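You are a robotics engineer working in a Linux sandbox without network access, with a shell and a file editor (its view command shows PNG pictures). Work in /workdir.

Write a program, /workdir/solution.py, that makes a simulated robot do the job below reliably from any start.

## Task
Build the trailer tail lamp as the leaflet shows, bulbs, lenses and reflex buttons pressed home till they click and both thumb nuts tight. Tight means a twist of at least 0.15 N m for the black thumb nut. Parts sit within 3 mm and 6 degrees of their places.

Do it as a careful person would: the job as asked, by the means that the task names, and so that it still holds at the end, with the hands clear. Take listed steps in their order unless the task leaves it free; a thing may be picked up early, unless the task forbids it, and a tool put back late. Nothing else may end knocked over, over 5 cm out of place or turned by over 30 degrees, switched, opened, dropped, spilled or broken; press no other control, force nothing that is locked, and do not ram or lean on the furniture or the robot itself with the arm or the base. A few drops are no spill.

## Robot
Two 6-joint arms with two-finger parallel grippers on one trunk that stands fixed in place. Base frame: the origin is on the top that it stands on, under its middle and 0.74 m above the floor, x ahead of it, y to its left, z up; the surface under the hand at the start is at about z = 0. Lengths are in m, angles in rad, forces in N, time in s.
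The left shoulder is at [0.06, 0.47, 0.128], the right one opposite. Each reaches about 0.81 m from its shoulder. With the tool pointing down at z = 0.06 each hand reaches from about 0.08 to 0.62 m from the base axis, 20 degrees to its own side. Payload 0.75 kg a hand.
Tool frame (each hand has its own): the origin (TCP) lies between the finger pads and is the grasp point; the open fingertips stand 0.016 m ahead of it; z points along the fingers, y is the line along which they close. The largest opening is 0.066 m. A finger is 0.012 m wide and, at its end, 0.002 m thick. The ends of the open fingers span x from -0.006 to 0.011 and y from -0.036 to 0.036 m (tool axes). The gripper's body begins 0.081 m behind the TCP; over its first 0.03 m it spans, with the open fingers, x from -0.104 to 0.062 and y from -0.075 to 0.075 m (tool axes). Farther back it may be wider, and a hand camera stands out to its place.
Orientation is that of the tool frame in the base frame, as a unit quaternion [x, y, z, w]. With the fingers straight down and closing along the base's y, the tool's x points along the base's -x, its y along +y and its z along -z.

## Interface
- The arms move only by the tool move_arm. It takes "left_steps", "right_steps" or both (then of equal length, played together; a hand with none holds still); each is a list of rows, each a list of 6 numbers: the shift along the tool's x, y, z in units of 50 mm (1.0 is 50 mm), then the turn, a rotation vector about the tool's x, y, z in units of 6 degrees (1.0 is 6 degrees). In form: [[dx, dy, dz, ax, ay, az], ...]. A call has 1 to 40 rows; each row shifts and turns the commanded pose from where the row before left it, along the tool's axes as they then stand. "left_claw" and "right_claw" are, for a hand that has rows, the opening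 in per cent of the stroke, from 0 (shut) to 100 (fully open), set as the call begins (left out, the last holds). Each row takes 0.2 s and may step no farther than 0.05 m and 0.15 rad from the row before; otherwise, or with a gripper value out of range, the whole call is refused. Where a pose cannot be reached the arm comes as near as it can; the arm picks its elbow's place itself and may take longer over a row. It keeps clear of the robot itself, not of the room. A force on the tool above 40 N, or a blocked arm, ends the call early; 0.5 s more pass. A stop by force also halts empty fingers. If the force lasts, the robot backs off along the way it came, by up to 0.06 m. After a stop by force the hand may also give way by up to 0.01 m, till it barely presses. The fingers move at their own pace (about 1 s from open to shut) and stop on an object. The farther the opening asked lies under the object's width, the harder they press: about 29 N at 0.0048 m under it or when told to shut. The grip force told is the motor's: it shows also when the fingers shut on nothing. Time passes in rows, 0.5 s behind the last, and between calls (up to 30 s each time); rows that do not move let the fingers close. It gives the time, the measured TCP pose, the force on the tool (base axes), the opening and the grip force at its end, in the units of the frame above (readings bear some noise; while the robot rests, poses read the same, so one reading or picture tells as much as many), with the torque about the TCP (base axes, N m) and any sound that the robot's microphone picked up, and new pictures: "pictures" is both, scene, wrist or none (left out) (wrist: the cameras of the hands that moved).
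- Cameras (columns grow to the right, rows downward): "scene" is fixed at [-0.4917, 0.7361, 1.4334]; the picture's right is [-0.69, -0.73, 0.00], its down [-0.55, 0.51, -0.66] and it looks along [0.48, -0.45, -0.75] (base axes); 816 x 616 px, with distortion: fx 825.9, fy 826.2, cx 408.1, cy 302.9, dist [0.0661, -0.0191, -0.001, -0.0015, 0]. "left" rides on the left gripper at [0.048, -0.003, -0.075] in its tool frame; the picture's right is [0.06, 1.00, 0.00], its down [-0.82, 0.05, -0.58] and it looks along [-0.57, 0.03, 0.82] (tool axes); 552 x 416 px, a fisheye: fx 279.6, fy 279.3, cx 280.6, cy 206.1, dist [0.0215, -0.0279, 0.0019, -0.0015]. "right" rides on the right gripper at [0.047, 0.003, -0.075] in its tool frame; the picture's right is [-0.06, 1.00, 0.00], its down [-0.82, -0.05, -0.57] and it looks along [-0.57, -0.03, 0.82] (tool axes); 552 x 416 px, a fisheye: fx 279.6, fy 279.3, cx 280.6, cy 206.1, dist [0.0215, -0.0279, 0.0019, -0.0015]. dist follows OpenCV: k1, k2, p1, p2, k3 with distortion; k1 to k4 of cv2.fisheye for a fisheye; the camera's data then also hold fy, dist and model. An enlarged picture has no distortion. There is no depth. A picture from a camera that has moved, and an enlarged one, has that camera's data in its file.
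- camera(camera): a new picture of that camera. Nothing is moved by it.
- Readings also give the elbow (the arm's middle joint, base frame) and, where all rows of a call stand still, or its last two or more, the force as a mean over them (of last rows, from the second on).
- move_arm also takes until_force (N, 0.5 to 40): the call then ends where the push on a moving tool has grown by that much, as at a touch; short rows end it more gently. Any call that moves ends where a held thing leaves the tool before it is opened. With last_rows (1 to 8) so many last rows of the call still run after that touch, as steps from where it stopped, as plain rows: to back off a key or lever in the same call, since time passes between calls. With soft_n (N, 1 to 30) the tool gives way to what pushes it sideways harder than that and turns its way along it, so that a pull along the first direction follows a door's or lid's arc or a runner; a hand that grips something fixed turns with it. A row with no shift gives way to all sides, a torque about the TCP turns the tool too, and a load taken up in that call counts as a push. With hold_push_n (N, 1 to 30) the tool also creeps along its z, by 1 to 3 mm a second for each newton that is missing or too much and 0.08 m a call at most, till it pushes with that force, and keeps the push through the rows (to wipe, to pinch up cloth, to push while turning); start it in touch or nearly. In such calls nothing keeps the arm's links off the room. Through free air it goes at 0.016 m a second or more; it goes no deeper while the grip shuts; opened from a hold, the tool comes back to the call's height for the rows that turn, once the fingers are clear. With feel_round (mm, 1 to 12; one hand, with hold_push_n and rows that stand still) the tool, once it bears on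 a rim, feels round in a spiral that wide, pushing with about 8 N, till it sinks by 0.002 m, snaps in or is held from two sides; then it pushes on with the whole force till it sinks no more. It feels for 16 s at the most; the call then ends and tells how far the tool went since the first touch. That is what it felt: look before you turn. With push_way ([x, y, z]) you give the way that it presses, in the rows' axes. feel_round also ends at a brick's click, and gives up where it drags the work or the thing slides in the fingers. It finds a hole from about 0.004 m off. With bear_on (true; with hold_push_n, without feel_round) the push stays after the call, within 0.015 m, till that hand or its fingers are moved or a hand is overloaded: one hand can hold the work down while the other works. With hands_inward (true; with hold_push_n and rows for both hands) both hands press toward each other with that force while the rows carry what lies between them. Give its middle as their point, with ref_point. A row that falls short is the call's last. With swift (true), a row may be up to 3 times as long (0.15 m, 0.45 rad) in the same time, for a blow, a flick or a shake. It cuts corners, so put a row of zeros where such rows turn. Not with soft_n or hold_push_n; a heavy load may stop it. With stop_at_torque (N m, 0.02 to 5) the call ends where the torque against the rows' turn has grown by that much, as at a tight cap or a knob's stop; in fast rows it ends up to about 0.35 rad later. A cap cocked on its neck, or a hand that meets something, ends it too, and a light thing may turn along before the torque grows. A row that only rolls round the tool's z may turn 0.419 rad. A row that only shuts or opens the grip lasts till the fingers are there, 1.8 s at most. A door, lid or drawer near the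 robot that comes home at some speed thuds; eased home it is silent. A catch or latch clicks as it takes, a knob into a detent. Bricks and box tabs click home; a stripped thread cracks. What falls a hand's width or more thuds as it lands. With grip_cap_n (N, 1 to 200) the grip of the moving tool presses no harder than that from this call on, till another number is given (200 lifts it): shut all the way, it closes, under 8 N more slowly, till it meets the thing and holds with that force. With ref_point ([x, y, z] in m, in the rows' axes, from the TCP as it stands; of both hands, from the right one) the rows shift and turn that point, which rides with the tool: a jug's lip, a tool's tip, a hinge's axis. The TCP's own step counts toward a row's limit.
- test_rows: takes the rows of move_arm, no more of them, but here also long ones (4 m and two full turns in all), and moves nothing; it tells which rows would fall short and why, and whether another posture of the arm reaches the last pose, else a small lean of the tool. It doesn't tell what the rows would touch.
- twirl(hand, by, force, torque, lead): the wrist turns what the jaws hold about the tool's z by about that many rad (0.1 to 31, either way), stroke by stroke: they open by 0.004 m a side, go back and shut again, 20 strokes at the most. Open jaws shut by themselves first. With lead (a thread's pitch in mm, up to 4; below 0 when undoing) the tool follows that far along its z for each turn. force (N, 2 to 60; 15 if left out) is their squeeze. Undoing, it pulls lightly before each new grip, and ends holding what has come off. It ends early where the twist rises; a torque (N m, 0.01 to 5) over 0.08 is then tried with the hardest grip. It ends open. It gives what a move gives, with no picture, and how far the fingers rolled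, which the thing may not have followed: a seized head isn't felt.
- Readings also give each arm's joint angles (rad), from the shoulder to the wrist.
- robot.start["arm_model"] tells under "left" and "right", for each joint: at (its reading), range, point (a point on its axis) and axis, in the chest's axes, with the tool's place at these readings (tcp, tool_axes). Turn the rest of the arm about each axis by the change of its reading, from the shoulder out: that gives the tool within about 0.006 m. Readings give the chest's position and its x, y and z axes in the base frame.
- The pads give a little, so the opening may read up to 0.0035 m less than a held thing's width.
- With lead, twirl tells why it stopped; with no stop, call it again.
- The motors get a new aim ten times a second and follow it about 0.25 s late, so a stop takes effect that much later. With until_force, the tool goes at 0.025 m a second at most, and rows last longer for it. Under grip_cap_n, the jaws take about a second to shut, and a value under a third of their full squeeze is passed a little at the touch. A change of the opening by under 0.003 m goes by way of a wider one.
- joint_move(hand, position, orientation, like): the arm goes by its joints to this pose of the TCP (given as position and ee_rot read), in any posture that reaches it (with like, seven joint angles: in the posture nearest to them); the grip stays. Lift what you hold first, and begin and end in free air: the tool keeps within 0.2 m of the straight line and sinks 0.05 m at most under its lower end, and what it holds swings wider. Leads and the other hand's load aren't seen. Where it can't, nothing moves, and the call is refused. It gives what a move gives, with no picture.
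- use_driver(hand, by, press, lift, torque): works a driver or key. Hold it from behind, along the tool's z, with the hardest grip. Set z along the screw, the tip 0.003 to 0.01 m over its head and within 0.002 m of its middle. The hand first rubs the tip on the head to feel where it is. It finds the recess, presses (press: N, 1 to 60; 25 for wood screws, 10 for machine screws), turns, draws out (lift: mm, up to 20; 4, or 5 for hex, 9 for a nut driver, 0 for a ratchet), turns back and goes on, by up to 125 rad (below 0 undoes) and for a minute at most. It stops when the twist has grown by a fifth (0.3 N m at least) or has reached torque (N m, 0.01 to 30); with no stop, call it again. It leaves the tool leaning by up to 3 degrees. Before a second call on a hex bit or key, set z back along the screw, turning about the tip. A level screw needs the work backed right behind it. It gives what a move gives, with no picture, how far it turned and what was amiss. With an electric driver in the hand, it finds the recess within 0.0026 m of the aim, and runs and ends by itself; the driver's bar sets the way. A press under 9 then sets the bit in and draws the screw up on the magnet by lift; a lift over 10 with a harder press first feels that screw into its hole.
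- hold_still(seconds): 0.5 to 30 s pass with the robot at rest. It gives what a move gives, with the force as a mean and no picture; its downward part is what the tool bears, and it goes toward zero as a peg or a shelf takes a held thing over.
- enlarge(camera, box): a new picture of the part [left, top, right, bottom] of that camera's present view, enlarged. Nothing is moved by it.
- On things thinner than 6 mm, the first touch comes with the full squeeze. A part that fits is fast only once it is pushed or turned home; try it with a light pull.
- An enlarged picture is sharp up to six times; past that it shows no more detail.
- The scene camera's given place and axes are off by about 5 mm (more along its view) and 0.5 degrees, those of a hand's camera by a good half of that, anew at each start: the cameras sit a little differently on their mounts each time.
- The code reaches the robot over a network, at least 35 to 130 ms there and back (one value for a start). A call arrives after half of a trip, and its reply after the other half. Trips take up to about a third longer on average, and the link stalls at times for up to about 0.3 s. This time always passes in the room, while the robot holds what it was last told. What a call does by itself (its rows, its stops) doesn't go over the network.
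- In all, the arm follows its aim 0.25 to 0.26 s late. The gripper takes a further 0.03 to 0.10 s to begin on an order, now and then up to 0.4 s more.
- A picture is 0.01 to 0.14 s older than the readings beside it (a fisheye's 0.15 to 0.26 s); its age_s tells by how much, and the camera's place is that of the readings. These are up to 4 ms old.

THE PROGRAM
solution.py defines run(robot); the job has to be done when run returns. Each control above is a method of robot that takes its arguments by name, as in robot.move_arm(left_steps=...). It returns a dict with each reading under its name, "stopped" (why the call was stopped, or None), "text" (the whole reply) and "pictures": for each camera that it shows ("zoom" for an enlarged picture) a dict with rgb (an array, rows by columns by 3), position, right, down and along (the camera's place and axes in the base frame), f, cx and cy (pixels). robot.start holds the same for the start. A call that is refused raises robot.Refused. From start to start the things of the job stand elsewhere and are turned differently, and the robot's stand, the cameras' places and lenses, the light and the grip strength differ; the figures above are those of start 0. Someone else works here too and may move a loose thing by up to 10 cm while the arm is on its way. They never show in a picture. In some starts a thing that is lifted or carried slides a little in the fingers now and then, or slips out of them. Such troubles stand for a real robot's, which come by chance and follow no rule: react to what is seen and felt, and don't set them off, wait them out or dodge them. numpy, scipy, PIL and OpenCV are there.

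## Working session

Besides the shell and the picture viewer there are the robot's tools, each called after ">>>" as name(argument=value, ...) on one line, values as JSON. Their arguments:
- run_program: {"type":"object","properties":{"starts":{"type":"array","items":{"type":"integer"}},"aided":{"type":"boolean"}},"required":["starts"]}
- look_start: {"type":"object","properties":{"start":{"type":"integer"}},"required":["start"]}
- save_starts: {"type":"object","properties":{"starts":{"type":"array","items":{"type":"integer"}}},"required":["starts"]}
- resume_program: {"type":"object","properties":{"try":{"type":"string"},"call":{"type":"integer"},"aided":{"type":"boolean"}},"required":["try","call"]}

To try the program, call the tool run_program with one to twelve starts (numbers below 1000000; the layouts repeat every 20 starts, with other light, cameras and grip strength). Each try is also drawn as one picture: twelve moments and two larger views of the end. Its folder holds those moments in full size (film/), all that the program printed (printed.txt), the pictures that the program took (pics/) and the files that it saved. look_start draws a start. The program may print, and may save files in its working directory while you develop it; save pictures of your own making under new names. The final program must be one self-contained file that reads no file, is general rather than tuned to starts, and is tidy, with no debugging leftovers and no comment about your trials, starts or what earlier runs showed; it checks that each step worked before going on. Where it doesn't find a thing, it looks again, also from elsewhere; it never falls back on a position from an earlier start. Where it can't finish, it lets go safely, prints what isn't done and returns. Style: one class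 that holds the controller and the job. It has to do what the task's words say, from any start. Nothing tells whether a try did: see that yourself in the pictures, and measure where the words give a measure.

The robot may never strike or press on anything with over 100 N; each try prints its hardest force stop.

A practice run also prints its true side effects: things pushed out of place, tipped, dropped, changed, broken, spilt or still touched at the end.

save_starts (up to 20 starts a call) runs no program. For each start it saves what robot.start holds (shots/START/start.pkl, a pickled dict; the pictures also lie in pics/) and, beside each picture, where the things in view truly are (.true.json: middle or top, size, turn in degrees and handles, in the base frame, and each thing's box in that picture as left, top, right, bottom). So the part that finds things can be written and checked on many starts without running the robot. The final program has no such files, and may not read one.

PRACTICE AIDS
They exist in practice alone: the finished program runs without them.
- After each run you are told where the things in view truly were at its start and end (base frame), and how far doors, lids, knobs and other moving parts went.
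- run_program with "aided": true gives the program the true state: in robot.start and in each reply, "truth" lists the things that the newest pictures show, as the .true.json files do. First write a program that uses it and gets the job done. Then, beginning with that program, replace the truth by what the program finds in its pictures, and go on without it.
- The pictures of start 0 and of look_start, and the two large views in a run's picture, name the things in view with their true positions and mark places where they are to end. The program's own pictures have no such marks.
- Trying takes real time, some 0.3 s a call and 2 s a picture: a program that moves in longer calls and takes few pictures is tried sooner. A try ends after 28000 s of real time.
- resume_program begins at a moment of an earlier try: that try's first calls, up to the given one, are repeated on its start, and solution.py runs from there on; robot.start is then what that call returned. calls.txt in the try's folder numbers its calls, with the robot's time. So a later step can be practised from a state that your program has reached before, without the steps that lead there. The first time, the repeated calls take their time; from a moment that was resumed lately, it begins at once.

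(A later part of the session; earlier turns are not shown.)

View /workdir/pics/m.png

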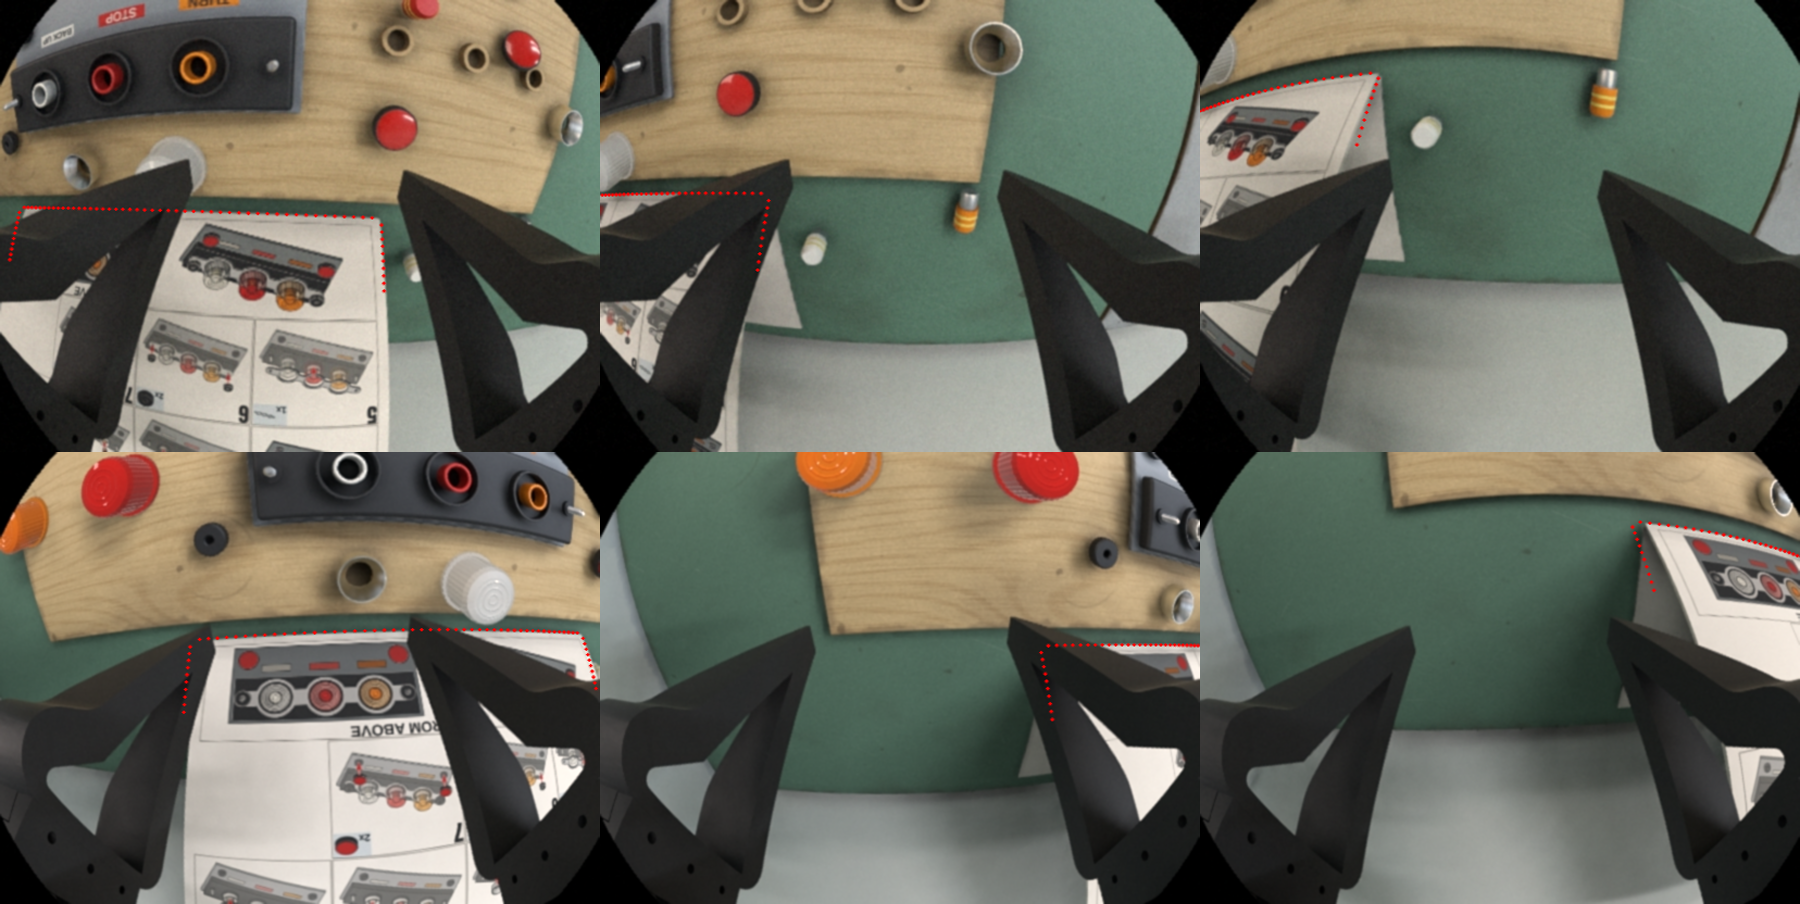

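```bash
cd /workdir; ls; wc -l src/*.py dev/*.py exp/*.py; cat mk.sh; cat src/10_head.py src/20_math.py
```

```text
__pycache__
dev
exp
lib0.py
mk.sh
pics
runs
shots
solution.py
src
start0
    53 src/10_head.py
   176 src/20_math.py
    89 src/30_motion.py
   313 src/40_eyes.py
   212 src/50_parts.py
   157 src/60_world.py
    65 src/70_job.py
     4 src/90_tail.py
    19 dev/a1.py
    22 dev/a2.py
    33 dev/a3.py
    45 dev/a4.py
    14 dev/a5.py
    12 dev/a6.py
    36 dev/a7.py
    17 dev/a8.py
    45 dev/a9.py
    30 dev/cache.py
    87 dev/edge.py
    23 dev/f1.py
    14 dev/f2.py
    30 dev/f3.py
    20 dev/f4.py
    52 dev/harness.py
  1069 dev/lamp.py
   101 dev/lib.py
    12 dev/mont.py
    27 dev/rev.py
    12 dev/s1.py
    10 dev/t1.py
    45 dev/t2.py
    16 dev/t3.py
    15 dev/t4.py
    24 dev/t5.py
     8 dev/t6.py
    19 dev/t7.py
    12 dev/t8.py
    11 dev/z.py
    36 exp/common.py
     6 exp/e1.py
    17 exp/e2.py
    32 exp/e3.py
    36 exp/e4.py
    31 exp/e5.py
    33 exp/e6.py
    20 exp/e7.py
    14 exp/e8.py
    14 exp/e9.py
  3188 total
#!/bin/bash
# mk.sh [experiment.py]: builds dev/lamp.py; with an experiment, solution.py = lamp + experiment
cd /workdir; cat src/*.py > dev/lamp.py
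if [ -n "$1" ]; then (echo "import os; os.environ['OPENBLAS_NUM_THREADS']='1'"; cat dev/lamp.py; echo "import sys; sys.path.insert(0,'/workdir/dev')"; echo "from harness import *"; cat $1) > solution.py; fi
python3 -m py_compile dev/lamp.py solution.py
"""Builds the trailer tail lamp.

Everything is measured with the two hand cameras. The work frame has its origin on the table under
the middle of the lamp housing, x from the labels toward the sockets and z up. A pose is a 4 x 4
matrix; a round part's pose has its origin in the middle of its foot and z along its axis.
"""
import itertools
from types import SimpleNamespace as Record

import cv2
import numpy as np
from scipy.spatial.transform import Rotation

UP = np.array([0.0, 0.0, 1.0])
JOINTS = [0, 1, 3, 4, 5, 6]  # the third of the seven readings is no joint
# How far each joint trails its aim, in rad; the shoulder's figures are for each metre of reach.
SAG = np.array([0.0002, -0.051, -0.006, 0.0, -0.001, 0.0])
FRICTION = np.array([0.0028, 0.041, 0.008, 0.001, 0.0045, 0.002])

# The job board and the housing on it, as (x from, x to, half length in y, top).
BOARD = (-0.190, 0.140, 0.400, 0.009)
APRON = (-0.062, 0.062, 0.140, 0.0177)
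BLOCK = (-0.008, 0.056, 0.135, 0.033)
SOCKETS = {"orange": (0.024, 0.072), "red": (0.024, 0.0), "white": (0.024, -0.072)}
STUDS = [(0.024, 0.120), (0.024, -0.120)]
SEATS = [(-0.040, 0.116), (-0.040, -0.116)]

LEAFLET = (0.162, 0.217, 0.76)  # its foot's x, half its width, and how far it leans back per metre
CUPS = [(-0.0757, 0.229, 0.010), (-0.0757, 0.300, 0.010),
        (0.0, 0.204, 0.0125), (0.0, 0.270, 0.0125), (0.0, 0.335, 0.0125)]

# A round part's section in mm, as corners (radius, height, paint of the face that begins there).
# A corner draws a line where the paint changes. "tint" is the part's own colour.
SECTIONS = {
    "bowl": [(11.2, 0.0, "foot"), (17.8, 0.0, "foot"), (18.0, 20.0, "rim"), (16.9, 20.0, "mirror"),
             (11.2, 1.3, "mirror")],
    "bulb": [(0.0, 0.0, "metal"), (5.9, 0.0, "metal"), (7.5, 1.6, "metal"), (7.5, 14.1, "tint"),
             (9.55, 14.1, "tint"), (9.55, 20.2, "yellow"), (9.55, 22.7, "tint"), (9.55, 27.2, "yellow"),
             (9.55, 29.7, "tint"), (9.55, 34.1, "tint"), (7.5, 37.2, "tint"), (0.0, 37.2, "tint")],
    "lens": [(0.0, 0.0, "tint"), (26.6, 0.0, "tint"), (26.6, 3.6, "tint"), (24.0, 3.6, "tint"),
             (23.5, 37.5, "tint"), (20.6, 43.0, "tint"), (0.0, 43.0, "tint")],
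    "nut": [(3.1, 0.0, "black"), (6.8, 0.0, "black"), (6.8, 6.3, "black"), (12.8, 6.3, "black"),
            (12.8, 14.0, "black"), (11.4, 15.5, "black"), (4.1, 15.5, "black"), (3.1, 14.5, "hole")],
    "button": [(0.0, 0.0, "black"), (6.5, 0.0, "black"), (6.5, 7.1, "black"), (17.0, 7.1, "black"),
               (17.0, 16.0, "black"), (15.6, 17.5, "tint"), (11.0, 18.7, "tint"), (0.0, 19.0, "tint")]}
SORTS = ([("bowl", None), ("nut", "black"), ("button", "red")]
         + [(kind, colour) for kind in ("bulb", "lens") for colour in SOCKETS])

CELL, CORNER, CELLS = 0.002, np.array([-0.30, -0.62]), (340, 620)  # the grid of the maps

COLOURS = {"grey": (125, 135, 150), "black": (45, 45, 50), "wood": (185, 160, 120),
           "mat": (75, 110, 90), "red": (190, 40, 45), "orange": (215, 125, 35),
           "white": (215, 215, 215), "hole": (15, 15, 15)}


class LampBuilder:
    """The controller of the two arms, their eyes, and the job."""

    def __init__(self, robot):
        self.robot = robot
        self.reply = robot.start
        self.arms = [self.make_arm(name) for name in ("left", "right")]
        self.shapes = {kind: self.make_shape(kind) for kind in SECTIONS}
        for kind in ("housing", "bezel", "leaflet"):
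            self.shapes[kind] = Record(outline=getattr(self, kind + "_outline"), middle=np.zeros(3))
        self.housing = Record(kind="housing", pose=np.eye(4))
        self.leaflet = Record(kind="leaflet", pose=self.pose(place=(LEAFLET[0], 0.0, 0.0)))
        self.things = []
        self.views = []
        self.mat_colours = [COLOURS["mat"]]

    # ------------------------------------------------------------------ geometry

    @staticmethod
    def pose(rotation=np.eye(3), place=(0.0, 0.0, 0.0)):
        result = np.eye(4)
        result[:3, :3], result[:3, 3] = rotation, place
        return result

    @staticmethod
    def turn(vector):
        return cv2.Rodrigues(np.asarray(vector, float))[0]

    @staticmethod
    def unit(vectors):
        vectors = np.asarray(vectors, float)
        return vectors / (np.linalg.norm(vectors, axis=-1, keepdims=True) + 1e-12)

    @staticmethod
    def apply(pose, points):
        return np.asarray(points) @ pose[:3, :3].T + pose[:3, 3]

    @staticmethod
    def difference(a, b):
        """The shift and the rotation vector that take pose b to pose a."""
        return np.r_[a[:3, 3] - b[:3, 3], Rotation.from_matrix(a[:3, :3] @ b[:3, :3].T).as_rotvec()]

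    def nudged(self, pose, step):
        return self.pose(self.turn(step[3:]) @ pose[:3, :3], pose[:3, 3] + step[:3])

    def shifted(self, pose, shift):
        return self.pose(pose[:3, :3], pose[:3, 3] + shift)

    def downward(self, place, yaw, lean=0.0):
        """A tool pose: the camera looks toward yaw, and the fingers lean that way from upright."""
        rotation = self.turn(yaw * UP) @ self.turn((0.0, np.pi - lean, 0.0))
        return self.pose(rotation, place)

    # ------------------------------------------------------------------ kinematics

    def make_arm(self, name):
        start = self.robot.start
        model, chest = start["arm_model"][name], np.array(start["chest position"])
        axes = Rotation.from_matrix(np.array(model["tool_axes"]).T).as_matrix()
        arm = Record(
            name=name, zero=np.array(model["at"])[JOINTS], limits=np.array(model["range"])[JOINTS],
            points=np.array(model["point"])[JOINTS] + chest,
            axes=self.unit(np.array(model["axis"])[JOINTS]),
            home=self.pose(axes, model["tcp"] + chest), base=np.eye(4), error=np.zeros(22), spread=None,
            sightings=[], fingers=None, held=None, claw=100.0)
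        arm.q, arm.aim = arm.zero.copy(), arm.home.copy()
        arm.mount = np.linalg.inv(arm.home) @ self.told_camera(start["pictures"][name])
        return arm

    def chain(self, arm, q):
        """The tool pose in the base frame as the motors tell it, and its Jacobian."""
        link, points, axes = np.eye(4), np.zeros((6, 3)), np.zeros((6, 3))
        for i in range(6):
            points[i], axes[i] = self.apply(link, arm.points[i]), link[:3, :3] @ arm.axes[i]
            rotation = self.turn(arm.axes[i] * (q[i] - arm.zero[i]))
            link = link @ self.pose(rotation, arm.points[i] - rotation @ arm.points[i])
        tool = link @ arm.home
        return tool, np.vstack([np.cross(axes, tool[:3, 3] - points).T, axes.T])

    def bend(self, arm, q, error):
        """How far the links stand from their motors: offsets, and sag under the hand's weight."""
        tool, jacobian = self.chain(arm, q)
        lever = jacobian[2] - 0.12 * (jacobian[3] * tool[1, 2] - jacobian[4] * tool[0, 2])
        return error[:6] + np.r_[0.0, error[6:10], 0.0] * lever

    def stand(self, arm, error=None):
        """The pose of the robot's base in the work frame, as this arm has found it."""
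        error = arm.error if error is None else error
        return arm.base @ self.pose(self.turn(error[13:16]), error[10:13])

    def tool_at(self, arm, q=None, error=None):
        """The true tool pose in the work frame."""
        q, error = arm.q if q is None else q, arm.error if error is None else error
        return self.stand(arm, error) @ self.chain(arm, q + self.bend(arm, q, error))[0]

    def mount_of(self, arm, error=None):
        """The true pose of the hand's camera in the tool frame."""
        return self.nudged(arm.mount, (arm.error if error is None else error)[16:])

    def invert(self, arm, tool, q):
        """Joint angles near q for a tool pose in the base frame, or None."""
        for _ in range(25):
            now, jacobian = self.chain(arm, q)
            miss = self.difference(tool, now)
            if np.abs(miss).max() < 2e-6:
                return q
            step = np.linalg.solve(jacobian.T @ jacobian + 1e-7 * np.eye(6), jacobian.T @ miss)
            q = q + step * min(1.0, 0.5 / np.abs(step).max())
        return None

    def solve(self, arm, tool):
        """The motor angles that truly put the tool at a pose of the work frame, or None."""
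        if self.stretch(arm, tool) > 0.597:
            return None
        tool = np.linalg.inv(self.stand(arm)) @ tool
        heading, roll = self.bearing(arm, tool)
        first_heading, first_roll = self.bearing(arm, arm.home)
        q = arm.zero.copy()
        q[0] += (heading - first_heading) * np.sign(arm.axes[0, 2])
        q[5] += (roll - first_roll) * np.sign(arm.axes[5, 2])
        q = self.invert(arm, tool, q)
        if q is None:
            return None
        q = q - self.bend(arm, q, arm.error)
        inside = (q > arm.limits[:, 0] + 0.06).all() and (q < arm.limits[:, 1] - 0.06).all()
        return q if inside else None

    def bearing(self, arm, tool):
        """For a tool pose in the base frame: the arm's heading, and the tool's yaw from it."""
        way = tool[:3, 3] - 0.2 * tool[:3, 2] - arm.points[1]
        heading = np.arctan2(way[1], way[0])
        across = tool[:3, 1] - tool[2, 1] * (tool[:3, 2] - UP) / (tool[2, 2] - 1.0)
        return heading, (np.arctan2(-across[0], across[1]) - heading + np.pi) % (2 * np.pi) - np.pi

    def shoulder(self, arm):
        return self.apply(self.stand(arm), arm.points[1])

    def stretch(self, arm, tools):
        """The distance from shoulder to wrist; the arm is straight at 0.606 m."""
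        return np.linalg.norm(tools[..., :3, 3] - 0.2 * tools[..., :3, 2] - self.shoulder(arm), axis=-1)

    def calibrate(self, arm):
        """Fits joint offsets, sag, stand and camera mount to all that the camera has measured."""
        usual = np.r_[0.0 * np.ones(6), 0.003, 0.012, 0.0, 0.005, np.zeros(12)]
        scatter = np.r_[[0.01] * 3, [0.04] * 3, 0.005, 0.008, 0.02, 0.02,
                        0.03, 0.03, 0.003, 0.006, 0.006, 0.1, [0.004] * 3, [0.006] * 3]

        def misses(error, sighting):
            camera = self.mount_of(arm, error)
            if sighting.q is not None:
                camera = self.tool_at(arm, sighting.q, error) @ camera
            return sighting.root @ self.difference(camera, sighting.camera)

        for again in (False, True, True):
            normal, pull = np.diag(scatter ** -2), (usual - arm.error) / scatter ** 2
            for sighting in arm.sightings:
                miss = misses(arm.error, sighting)
                if sighting.slope is None or np.abs(arm.error - sighting.taken_at).max() > 0.01:
                    sighting.taken_at = arm.error
                    sighting.slope = np.array([misses(arm.error + 1e-6 * e, sighting) - miss
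                                               for e in np.eye(22)]).T / 1e-6
                weight = 1.0 / (1.0 + again * miss @ miss / 12.0)
                normal += weight * sighting.slope.T @ sighting.slope
                pull -= weight * sighting.slope.T @ miss
            arm.spread = np.linalg.inv(normal)
            arm.error = arm.error + arm.spread @ pull

    def doubt(self, arm, q):
        """The covariance of the camera's pose that the calibration leaves at these angles."""
        def camera(error):
            return self.tool_at(arm, q, error) @ self.mount_of(arm, error)
        middle = camera(arm.error)
        slope = np.array([self.difference(camera(arm.error + 1e-6 * e), middle) for e in np.eye(22)]) / 1e-6
        return slope.T @ arm.spread @ slope + np.diag([0.0005 ** 2] * 3 + [0.0015 ** 2] * 3)
```

```bash
cd /workdir; cat src/30_motion.py src/40_eyes.py
```

```text
    # ------------------------------------------------------------------ motion

    def read(self, reply):
        self.reply = reply
        for arm in self.arms:
            q = np.array(reply[arm.name + "_joint angles"])[JOINTS]
            tool, jacobian = self.chain(arm, q)
            slope, miss = jacobian[:3], reply[arm.name + "_position"] - tool[:3, 3]
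            arm.q = q + slope.T @ np.linalg.solve(slope @ slope.T + 0.01 * np.eye(3), miss)

    def opening(self, arm):
        return self.reply[arm.name + "_opening"]

    def play(self, arm, aims, claw=None, **options):
        """Sends the arm through aims in the base frame, a row each. Tells if it ran to the end."""
        rows = []
        for aim in aims:
            step = np.linalg.inv(arm.aim) @ aim
            shift, spin = step[:3, 3].round(4), Rotation.from_matrix(step[:3, :3]).as_rotvec().round(4)
            rows.append([float(value) for value in np.r_[shift / 0.05, np.degrees(spin) / 6.0]])
            arm.aim = arm.aim @ self.pose(self.turn(spin), shift)  # the robot counts in 0.1 mm
        if claw is not None:
            arm.claw = options[arm.name + "_claw"] = float(np.clip(claw, 0.0, 100.0))
        for first in range(0, len(rows), 40):
            options[arm.name + "_steps"] = rows[first:first + 40]
            self.read(self.robot.move_arm(pictures="none", **options))
            whole = not self.reply["stopped"] and "out of reach" not in self.reply["text"]
            if not whole or "hold_push_n" in options:
                arm.aim = self.chain(arm, arm.q)[0]
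                return whole
        return True

    def line(self, start, end, pace):
        """Poses along a straight way, at most pace apart."""
        step = self.difference(end, start)
        count = int(max(np.linalg.norm(step[:3]) / pace, np.linalg.norm(step[3:]) / 0.13)) + 1
        return [self.nudged(start, step * (i + 1) / count) for i in range(count)]

    def arc(self, arm, start, end, pace):
        """Poses along a way round the arm's shoulder, on which the wrist does not wind up."""
        def polar(tool):
            way = tool[:3, 3] - arm.points[1]
            heading, roll = self.bearing(arm, tool)
            lean = self.turn(-heading * UP) @ tool[:3, :3] @ self.downward(UP, roll)[:3, :3].T
            return np.r_[np.hypot(*way[:2]), np.arctan2(way[1], way[0]), way[2], heading, roll,
                         Rotation.from_matrix(lean).as_rotvec()]

        def tool_from(p):
            place = arm.points[1] + (p[0] * np.cos(p[1]), p[0] * np.sin(p[1]), p[2])
            return self.pose(self.turn(p[3] * UP) @ self.turn(p[5:]) @ self.downward(UP, p[4])[:3, :3], place)

        first = polar(start)
        change = polar(end) - first
        length = np.linalg.norm((change[0], change[1] * max(first[0], first[0] + change[0]), change[2]))
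        angle = abs(change[3] + change[4]) + np.linalg.norm(change[5:]) + 0.5 * abs(change[3])
        count = int(max(length / pace, angle / 0.135)) + 1
        return [tool_from(first + change * (i + 1) / count) for i in range(count)]

    def told(self, arm, tool):
        """The pose in the base frame that the motors tell when the tool is truly at this pose."""
        q = self.solve(arm, tool)
        return None if q is None else self.chain(arm, q)[0]

    def swing(self, arm, tools, claw=None, pace=0.045):
        """A coarse move through free air by way of these tool poses."""
        aims = [arm.aim]
        for tool in tools:
            end = self.told(arm, tool)
            if end is not None:
                aims += self.arc(arm, aims[-1], end, pace)
        return self.play(arm, aims[1:] + aims[-1:], claw)

    def sync(self, arm):
        """Makes the pose that the arm aims at a known one, by a move to where it already is."""
        place, rotation = self.reply[arm.name + "_position"], self.reply[arm.name + "_ee_rot"]
        self.read(self.robot.joint_move(hand=arm.name, position=place, orientation=rotation))
        arm.aim = self.pose(Rotation.from_quat(rotation).as_matrix(), place)

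    def glide(self, arm, tool, pace=0.005, claw=None, **options):
        """A straight move, each joint led by as much as its friction and its load hold it back."""
        goal = self.solve(arm, tool)
        if goal is None:
            return False
        way = np.clip((goal - arm.q) / (0.0006, 0.003, 0.002, 0.004, 0.002, 0.004), -1.0, 1.0)
        lead = SAG + FRICTION * way
        lead[1] *= -self.chain(arm, goal)[1][2, 1]
        aims = self.line(self.chain(arm, arm.q + lead)[0], self.chain(arm, goal + lead)[0], pace)
        return self.play(arm, self.line(arm.aim, aims[0], 0.04) + aims[1:], claw, **options)

    # ------------------------------------------------------------------ pictures

    def told_camera(self, picture):
        axes = np.array([picture["right"], picture["down"], picture["along"]]).T
        return self.pose(Rotation.from_matrix(axes).as_matrix(), picture["position"])

    @staticmethod
    def project(view, points, camera=None):
        camera = view.camera if camera is None else camera
        x, y, z = np.moveaxis((np.asarray(points) - camera[:3, 3]) @ camera[:3, :3], -1, 0)
        if view.dist is None:
            scale = 1.0 / np.maximum(z, 1e-4)
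        else:
            radius = np.hypot(x, y) + 1e-12
            angle = np.minimum(np.arctan2(radius, z), 1.4)
            scale = angle * np.polyval(np.r_[view.dist[::-1], 1.0], angle ** 2) / radius
        return np.stack([x * scale, y * scale], -1) * view.focus + view.middle

    def rays(self, view, pixels):
        """The directions, in the camera's frame, in which these pixels look."""
        flat = (np.asarray(pixels) - view.middle) / view.focus
        if view.dist is None:
            return self.unit(np.concatenate([flat, np.ones_like(flat[..., :1])], -1))
        angles = np.linspace(0.0, 1.4, 200)
        radii = angles * np.polyval(np.r_[view.dist[::-1], 1.0], angles ** 2)
        angle = np.interp(np.linalg.norm(flat, axis=-1), radii, angles)[..., None]
        return np.concatenate([self.unit(flat) * np.sin(angle), np.cos(angle)], -1)

    @staticmethod
    def sample(image, pixels):
        shape = pixels.shape[:-1]
        flat = np.clip(pixels, -9.0, 2000.0).astype(np.float32).reshape(shape[0], -1, 2)
        return cv2.remap(image, flat, None, cv2.INTER_LINEAR).reshape(shape + image.shape[2:])

    def view_of(self, arm, picture):
        view = Record(
            arm=arm, rgb=picture["rgb"], focus=np.array([picture["f"], picture.get("fy", picture["f"])]),
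            middle=np.array([picture["cx"], picture["cy"]]), opening=self.opening(arm),
            dist=np.array(picture["dist"]) if picture.get("model") == "fisheye" else None)
        q = self.invert(arm, self.told_camera(picture) @ np.linalg.inv(arm.mount), arm.q)
        view.q = arm.q if q is None else q
        view.camera = self.tool_at(arm, view.q) @ self.mount_of(arm)
        self.develop(view)
        return view

    def look(self, arm, at=None, radius=0.035):
        """A new picture: the whole view, or enlarged round a point of the work frame."""
        if at is None:
            view = self.view_of(arm, self.robot.camera(camera=arm.name)["pictures"][arm.name])
            arm.lens = view
            return view
        camera = self.tool_at(arm) @ self.mount_of(arm)
        size = np.array(arm.lens.rgb.shape[1::-1])
        half = np.clip(arm.lens.focus[0] * radius / np.linalg.norm(at - camera[:3, 3]), 40.0, 170.0)
        middle = np.clip(self.project(arm.lens, at, camera), half, size - half)
        box = [int(value) for value in np.r_[middle - half, middle + half]]
        return self.view_of(arm, self.robot.enlarge(camera=arm.name, box=box)["pictures"]["zoom"])

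    def finger_edges(self, opening, side):
        """One finger's outline in the tool frame: inner edge, tip, outer edge."""
        corners = np.array([(-24.1, 6.3, -50.0), (-1.7, 0.0, 16.0), (8.5, 0.0, 16.0),
                            (8.5, 1.6, 16.0), (15.8, 17.5, -20.0)]) / 1000.0
        return (corners + (0.0, opening / 2, 0.0)) * (1, side, 1)

    def develop(self, view):
        """Adds the mask of what the fingers leave free, and the picture with its colours evened."""
        height, width = view.rgb.shape[:2]
        grid = np.stack(np.meshgrid(np.arange(0.5, width, 2), np.arange(0.5, height, 2)), -1)
        mount, rays = self.mount_of(view.arm), self.rays(view, grid)
        inside = rays[..., 2] > (0.56 if view.dist is not None else 0.0)
        rays, free = rays @ mount[:3, :3].T, inside.copy()
        for side in (1, -1):
            corners = self.finger_edges(view.opening, side) - mount[:3, 3]
            beyond = [side * rays @ self.unit(np.cross(corners[i + 1], corners[i])) < 0.012 for i in (0, 1, 3)]
            free &= ~(beyond[0] & ((beyond[1] & beyond[2]) | (rays[..., 0] < -0.64 * rays[..., 2])))
        free &= rays[..., 2] > 0.25
        view.free, view.inside = (cv2.resize(mask.astype(np.float32), (width, height)) for mask in (free, inside))
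        pixels = view.rgb[::2, ::2][free].astype(np.float32) + 1.0
        red, green, blue = pixels.T
        wood = (red > green * 1.04) & (red < green * 1.35) & (blue < green * 0.9) & (blue > green * 0.55)
        mat = (green > red * 1.15) & (green > blue * 1.04) & (green > 40)

        def usual(ground):
            return np.median(ground[ground[:, 1] >= np.percentile(ground[:, 1], 40)], axis=0)
        gain = 1.0
        if wood.sum() > max(0.15 * mat.sum(), 0.02 * len(pixels)):
            gain = COLOURS["wood"] / usual(pixels[wood])
            if mat.mean() > 0.2 and view.dist is not None:
                self.mat_colours.append(gain * usual(pixels[mat]))
        elif mat.mean() > 0.02:
            gain = np.median(self.mat_colours, axis=0) / usual(pixels[mat])
        view.image = cv2.GaussianBlur((view.rgb * gain).astype(np.float32), (0, 0), 0.7)

    # ------------------------------------------------------------------ fitting outlines

    def profiles(self, view, points, tangents, reach):
        """Pixels on lines across an outline, the lines' directions and the steps along them."""
        pixels = self.project(view, points)
        along = self.unit(self.project(view, points + 1e-4 * tangents) - pixels)
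        across = along[:, ::-1] * (-1, 1)
        step = max(0.5, reach / 14)
        offsets = np.arange(-int(reach / step) - 4, int(reach / step) + 5) * step
        lines = pixels[:, None] + offsets[:, None] * across[:, None]
        strips = [self.sample(view.image, lines + k * along[:, None]) for k in (-1.0, 0.0, 1.0)]
        colours, span = sum(strips) / 3, max(1, round(1 / step))
        slopes = np.zeros_like(colours)
        slopes[:, span:-span] = colours[:, 2 * span:] - colours[:, :-2 * span]
        return Record(pixels=pixels, across=across, offsets=offsets, step=step, lines=lines,
                      colours=colours, slopes=slopes, askew=(strips[2] - strips[0]) * span * step)

    @staticmethod
    def response(profiles, contrasts):
        """The strength of the colour steps along each line: of the expected ones, or of any."""
        if contrasts is None:
            across, along = (np.linalg.norm(slopes / np.sqrt(profiles.colours / 160 + 0.1), axis=2)
                             for slopes in (profiles.slopes, profiles.askew))
            return np.maximum(across - 1.5 * along, 0.0)
        along = np.maximum(np.einsum("ndc,nc->nd", profiles.slopes, contrasts), 0.0)
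        return along ** 2 / (np.linalg.norm(profiles.slopes, axis=2) + 1e-6)

    @staticmethod
    def peaks(profiles, response, valid):
        """The offsets and strengths of the three strongest edges on each line."""
        tops = np.zeros_like(response)
        tops[:, 1:-1] = response[:, 1:-1] * ((response[:, 1:-1] >= response[:, :-2]) & valid[:, :-2]
                                             & (response[:, 1:-1] > response[:, 2:]) & valid[:, 2:])
        tops[:, :3] = tops[:, -3:] = 0.0
        rows = np.arange(len(tops))[:, None]
        best = np.clip(np.argsort(-tops, axis=1)[:, :3], 1, tops.shape[1] - 2)
        a, b, c = response[rows, best - 1], response[rows, best], response[rows, best + 1]
        fine = np.clip(0.5 * (a - c) / np.minimum(a - 2 * b + c, -1e-6), -0.5, 0.5)
        return profiles.offsets[best] + profiles.step * fine, tops[rows, best]

    @staticmethod
    def match(offsets, strengths, expected, width):
        """Each line's likely edge near the expected offset, and the belief in it."""
        weights = (np.minimum(strengths / 8.0, 6.0) ** 2 * (strengths > 4.0)
                   * np.exp(-0.5 * ((offsets - expected[:, None]) / width) ** 2))
        total = weights.sum(axis=1)
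        return (weights * offsets).sum(axis=1) / (total + 1e-12), total / (total + 0.5)

    def pixel_slopes(self, view, points, profiles, pivot):
        """How far each point moves across its outline as the points shift, and turn about a pivot."""
        shifts = np.stack([((self.project(view, points + 1e-5 * e) - profiles.pixels) * profiles.across).sum(1)
                           for e in np.eye(3)], 1) / 1e-5
        return np.hstack([shifts, np.cross(points - pivot, shifts)])

    def track(self, view, outline, reaches, doubt, mask):
        """Moves the view's camera till a known outline lies on the picture's edges."""
        first, prior = view.camera, np.linalg.inv(doubt)
        for reach in reaches:
            points, tangents, contrasts = outline(view.camera[:3, 3])
            profiles = self.profiles(view, points, tangents, reach)
            valid = self.sample(mask, profiles.lines) > 0.99
            seen = valid[:, valid.shape[1] // 2]
            offsets, strengths = self.peaks(profiles, self.response(profiles, contrasts), valid)
            slopes = -self.pixel_slopes(view, points, profiles, view.camera[:3, 3])
            step, moved = np.zeros(6), self.difference(view.camera, first)
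            for width in reach * np.array([0.6, 0.4, 0.3, 0.2]):
                edges, beliefs = self.match(offsets, strengths, slopes @ step, width)
                weights = beliefs * seen / (2 * width) ** 2
                information = slopes.T @ (weights[:, None] * slopes)
                step = np.linalg.solve(information + prior, slopes.T @ (weights * edges) - prior @ moved)
            view.camera = self.nudged(view.camera, step)
        count = (beliefs * seen).sum()
        return Record(share=count / max(seen.sum(), 1), count=count, information=information)

    def add_sighting(self, arm, q, camera, information, floor):
        floor = np.repeat(floor, 3)
        values, vectors = np.linalg.eigh(np.outer(floor, floor) * information / 4)
        root = np.sqrt(np.abs(values) / (1 + np.abs(values)))[:, None] * vectors.T / floor
        arm.sightings.append(Record(q=q, camera=camera, root=root, slope=None))
        self.calibrate(arm)

    def contrast(self, left, right):
        return self.unit(np.subtract(COLOURS[right], COLOURS[left]))

    def housing_outline(self, eye, board=False):
        """The edges of the housing that show from a place, with their colour steps."""
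        pieces = []

        def add(points, tangents, inner, outer):
            pieces.append(np.hstack(np.broadcast_arrays(points, tangents, self.contrast(inner, outer))))

        def box(x0, x1, y0, y1, z, inner, outer, spacing, rounding=0.0, sides=range(4)):
            corners = np.array([(x0, y0, z), (x1, y0, z), (x1, y1, z), (x0, y1, z)])
            for side in sides:
                a, b = corners[side], corners[(side + 1) % 4]
                along = self.unit(b - a)
                out = np.array([along[1], -along[0], 0.0])
                points = np.linspace(a, b, int(np.linalg.norm(b - a) / spacing) + 2)[1:-1]
                if rounding:
                    if (eye - a) @ out > 0:
                        continue
                    points = points - rounding * (out + UP)
                    points += rounding * self.unit(np.cross(along, eye - points))
                add(points, along, inner, outer)

        def ring(middle, radius, inner, outer, far):
            angles = np.arange(24) * np.pi / 12
            out = np.c_[np.cos(angles), np.sin(angles), np.zeros(24)]
            out = out[far * out @ (eye - middle) < -0.002]
            add(middle + radius * out, np.cross(UP, out), inner, outer)

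        filled = {thing.slot for thing in self.things}
        for colour, (x, y) in SOCKETS.items():
            box(-0.0297, -0.0181, y - 0.0221, y + 0.0221, APRON[3], colour, "grey", 0.0025)
            if ("bowl", colour) not in filled:
                ring(np.array([x, y, 0.0477]), 0.0103, colour, "black", 1)
                ring(np.array([x, y, 0.0477]), 0.0075, "hole", colour, -1)
        for number, (x, y) in enumerate(SEATS):
            if ("button", number) not in filled:
                ring(np.array([x, y, 0.024]), 0.0101, "black", "grey", 1)
        box(-0.0642, 0.062, -0.1419, 0.1419, APRON[3], "grey", "wood", 0.007, 0.0051, [3])
        box(-0.0642, -0.019, -0.1419, 0.1419, APRON[3], "grey", "wood", 0.004, 0.0051, [0, 2])
        box(-0.0089, 0.0572, -0.1361, 0.1361, 0.0326, "black", "wood", 0.007, 0.0032, [1])
        box(-0.0089, 0.0572, -0.1361, 0.1361, 0.0326, "black", "grey", 0.007, 0.0032, [3])
        if board:
            box(BOARD[0], BOARD[1], -BOARD[2], BOARD[2], BOARD[3], "wood", "mat", 0.011, 0.001)
        return np.split(np.vstack(pieces), 3, axis=1)

    def bezel_outline(self, eye):
        """The edges of the bezel's upper face; each is given with the way out of the metal."""
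        pieces = []

        def arc(y, radius, outward, keep):
            out = self.circle(1.0, 0.0, 2 * int(4 + 700 * radius))
            points = radius * out + (0.0, y, 0.004)
            pieces.append(np.hstack([points, outward * out])[keep(points)])

        for y in (-0.072, 0.0, 0.072):
            arc(y, 0.030, 1, lambda points: np.abs(points[:, 0]) > 0.014)
            arc(y, 0.0248, -1, lambda points: points[:, 2] > 0)
        for side in (1, -1):
            arc(0.12 * side, 0.0125, 1, lambda points: np.abs(points[:, 1]) > 0.12)
            arc(0.12 * side, 0.0036, -1, lambda points: points[:, 2] > 0)
            for y in (0.031, 0.036, 0.041, 0.103, 0.109, 0.115):
                pieces.append([(0.0125 * x, y * side, 0.004, x, 0.0, 0.0) for x in (1, -1)])
        points, out = np.split(np.vstack(pieces), 2, axis=1)
        wall = ((self.unit(eye - points) * out).sum(axis=1) > 0.15) & (np.abs(points[:, 1]) < 0.11)
        return np.vstack([points, points[wall] - 0.004 * UP]), np.cross(UP, np.vstack([out, out[wall]])), None

    def leaflet_outline(self, eye):
        """The lower edge of the leaflet and the lower ends of its sides."""
        corners = np.array([(0.06 * LEAFLET[2], -LEAFLET[1], 0.06), (0.0, -LEAFLET[1], 0.0),
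                            (0.0, LEAFLET[1], 0.0), (0.06 * LEAFLET[2], LEAFLET[1], 0.06)])
        pieces = [np.hstack(np.broadcast_arrays(np.linspace(a, b, count)[1:-1], self.unit(a - b),
                                                self.contrast("white", "mat")))
                  for a, b, count in zip(corners, corners[1:], (12, 50, 12))]
        return np.split(np.vstack(pieces), 3, axis=1)

    def sight_housing(self, view):
        """Measures the view's camera against housing and board, and recalibrates the arm with it."""
        arm, first = view.arm, view.camera
        doubt = self.doubt(arm, view.q)
        widest = 3.0 * view.focus[0] * (np.sqrt(np.diag(doubt)[:3].max()) / first[2, 3]
                                        + np.sqrt(np.diag(doubt)[3:].max()))
        finest = 2.5 if view.dist is not None else 4.0
        reaches = [reach for reach in (30, 30, 20, 12, 8, 5) if finest < reach < 1.5 * widest] + [finest] * 2
        fit = self.track(view, lambda eye: self.housing_outline(eye, True), reaches, 4 * doubt, view.free)
        good = fit.share > 0.7 and fit.count > 40
        if good:
            self.add_sighting(arm, view.q, view.camera, fit.information, (0.0003, 0.001))
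        view.camera = self.tool_at(arm, view.q) @ self.mount_of(arm)
        return good

    def sight_fingers(self, view):
        """Measures how the camera sits on the hand, from a picture of the fully open fingers."""
        def outline(eye):
            pieces = []
            for side in (1, -1):
                corners = self.finger_edges(0.066, side)
                for i, count in ((0, 30), (1, 14), (3, 30)):
                    points = np.linspace(corners[i], corners[i + 1], count + 2)[1:-1]
                    along = self.unit(corners[i + 1] - corners[i])
                    pieces.append(np.hstack(np.broadcast_arrays(points, along, -side * self.unit(np.ones(3)))))
            return np.split(np.vstack(pieces), 3, axis=1)

        arm, camera = view.arm, view.camera
        view.camera = self.mount_of(arm)
        doubt = np.diag([0.004 ** 2] * 3 + [0.003 ** 2] * 3)
        fit = self.track(view, outline, (50, 40, 30, 20, 12, 8, 5, 3, 3), doubt, view.inside)
        measured, view.camera = view.camera, camera
        if fit.share > 0.85:
            self.add_sighting(arm, None, measured, fit.information, (0.0001, 0.002))
        return fit.share > 0.85

    def from_above(self, view, image, xs, ys, z):
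        """An image of the view, drawn as seen from above on a level; rows go with x, columns with y."""
        pixels = self.project(view, np.stack(np.broadcast_arrays(xs[:, None], ys, z), -1))
        return self.sample(image, pixels), self.sample(view.free, pixels)

    def spot_housing(self, view):
        """The housing's likely pose in the frame that the view's camera is given in."""
        cell, best = 0.005, (0.0, None)
        xs, ys = np.arange(-0.2, 0.9, cell), np.arange(-0.6, 0.6, cell)
        colours, free = self.from_above(view, view.image, xs, ys, 0.02)
        red, green, blue = np.moveaxis(colours + 8.0, -1, 0)
        warm = np.clip(((red - blue) / green - 0.17) / 0.12, -1, 1)
        cold = (warm < 0) * (green < 1.15 * red + 10)
        features = (np.dstack([warm, cold * np.clip((green - 95) / 25, -1, 1)]) * free[..., None]).astype(np.float32)
        grid = np.stack(np.meshgrid(*[np.arange(-36, 37) * cell] * 2, indexing="ij"), -1)
        for yaw in np.radians(np.arange(-180, 180, 6)):
            x, y = np.moveaxis(grid @ self.turn(yaw * UP)[:2, :2], -1, 0)
            inner = (np.abs(x) < APRON[1]) & (np.abs(y) < APRON[2])
            outer = (np.abs(x) < APRON[1] + 0.03) & (np.abs(y) < APRON[2] + 0.03)
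            template = np.dstack([outer - 2.0 * inner, inner * np.sign(BLOCK[0] - x)]).astype(np.float32)
            scores = cv2.matchTemplate(features, template, cv2.TM_CCORR) / np.abs(template).sum()
            _, score, _, (column, row) = cv2.minMaxLoc(scores)
            if score > best[0]:
                best = score, self.pose(self.turn(yaw * UP), (xs[row + 36], ys[column + 36], 0.0))
        return best
```

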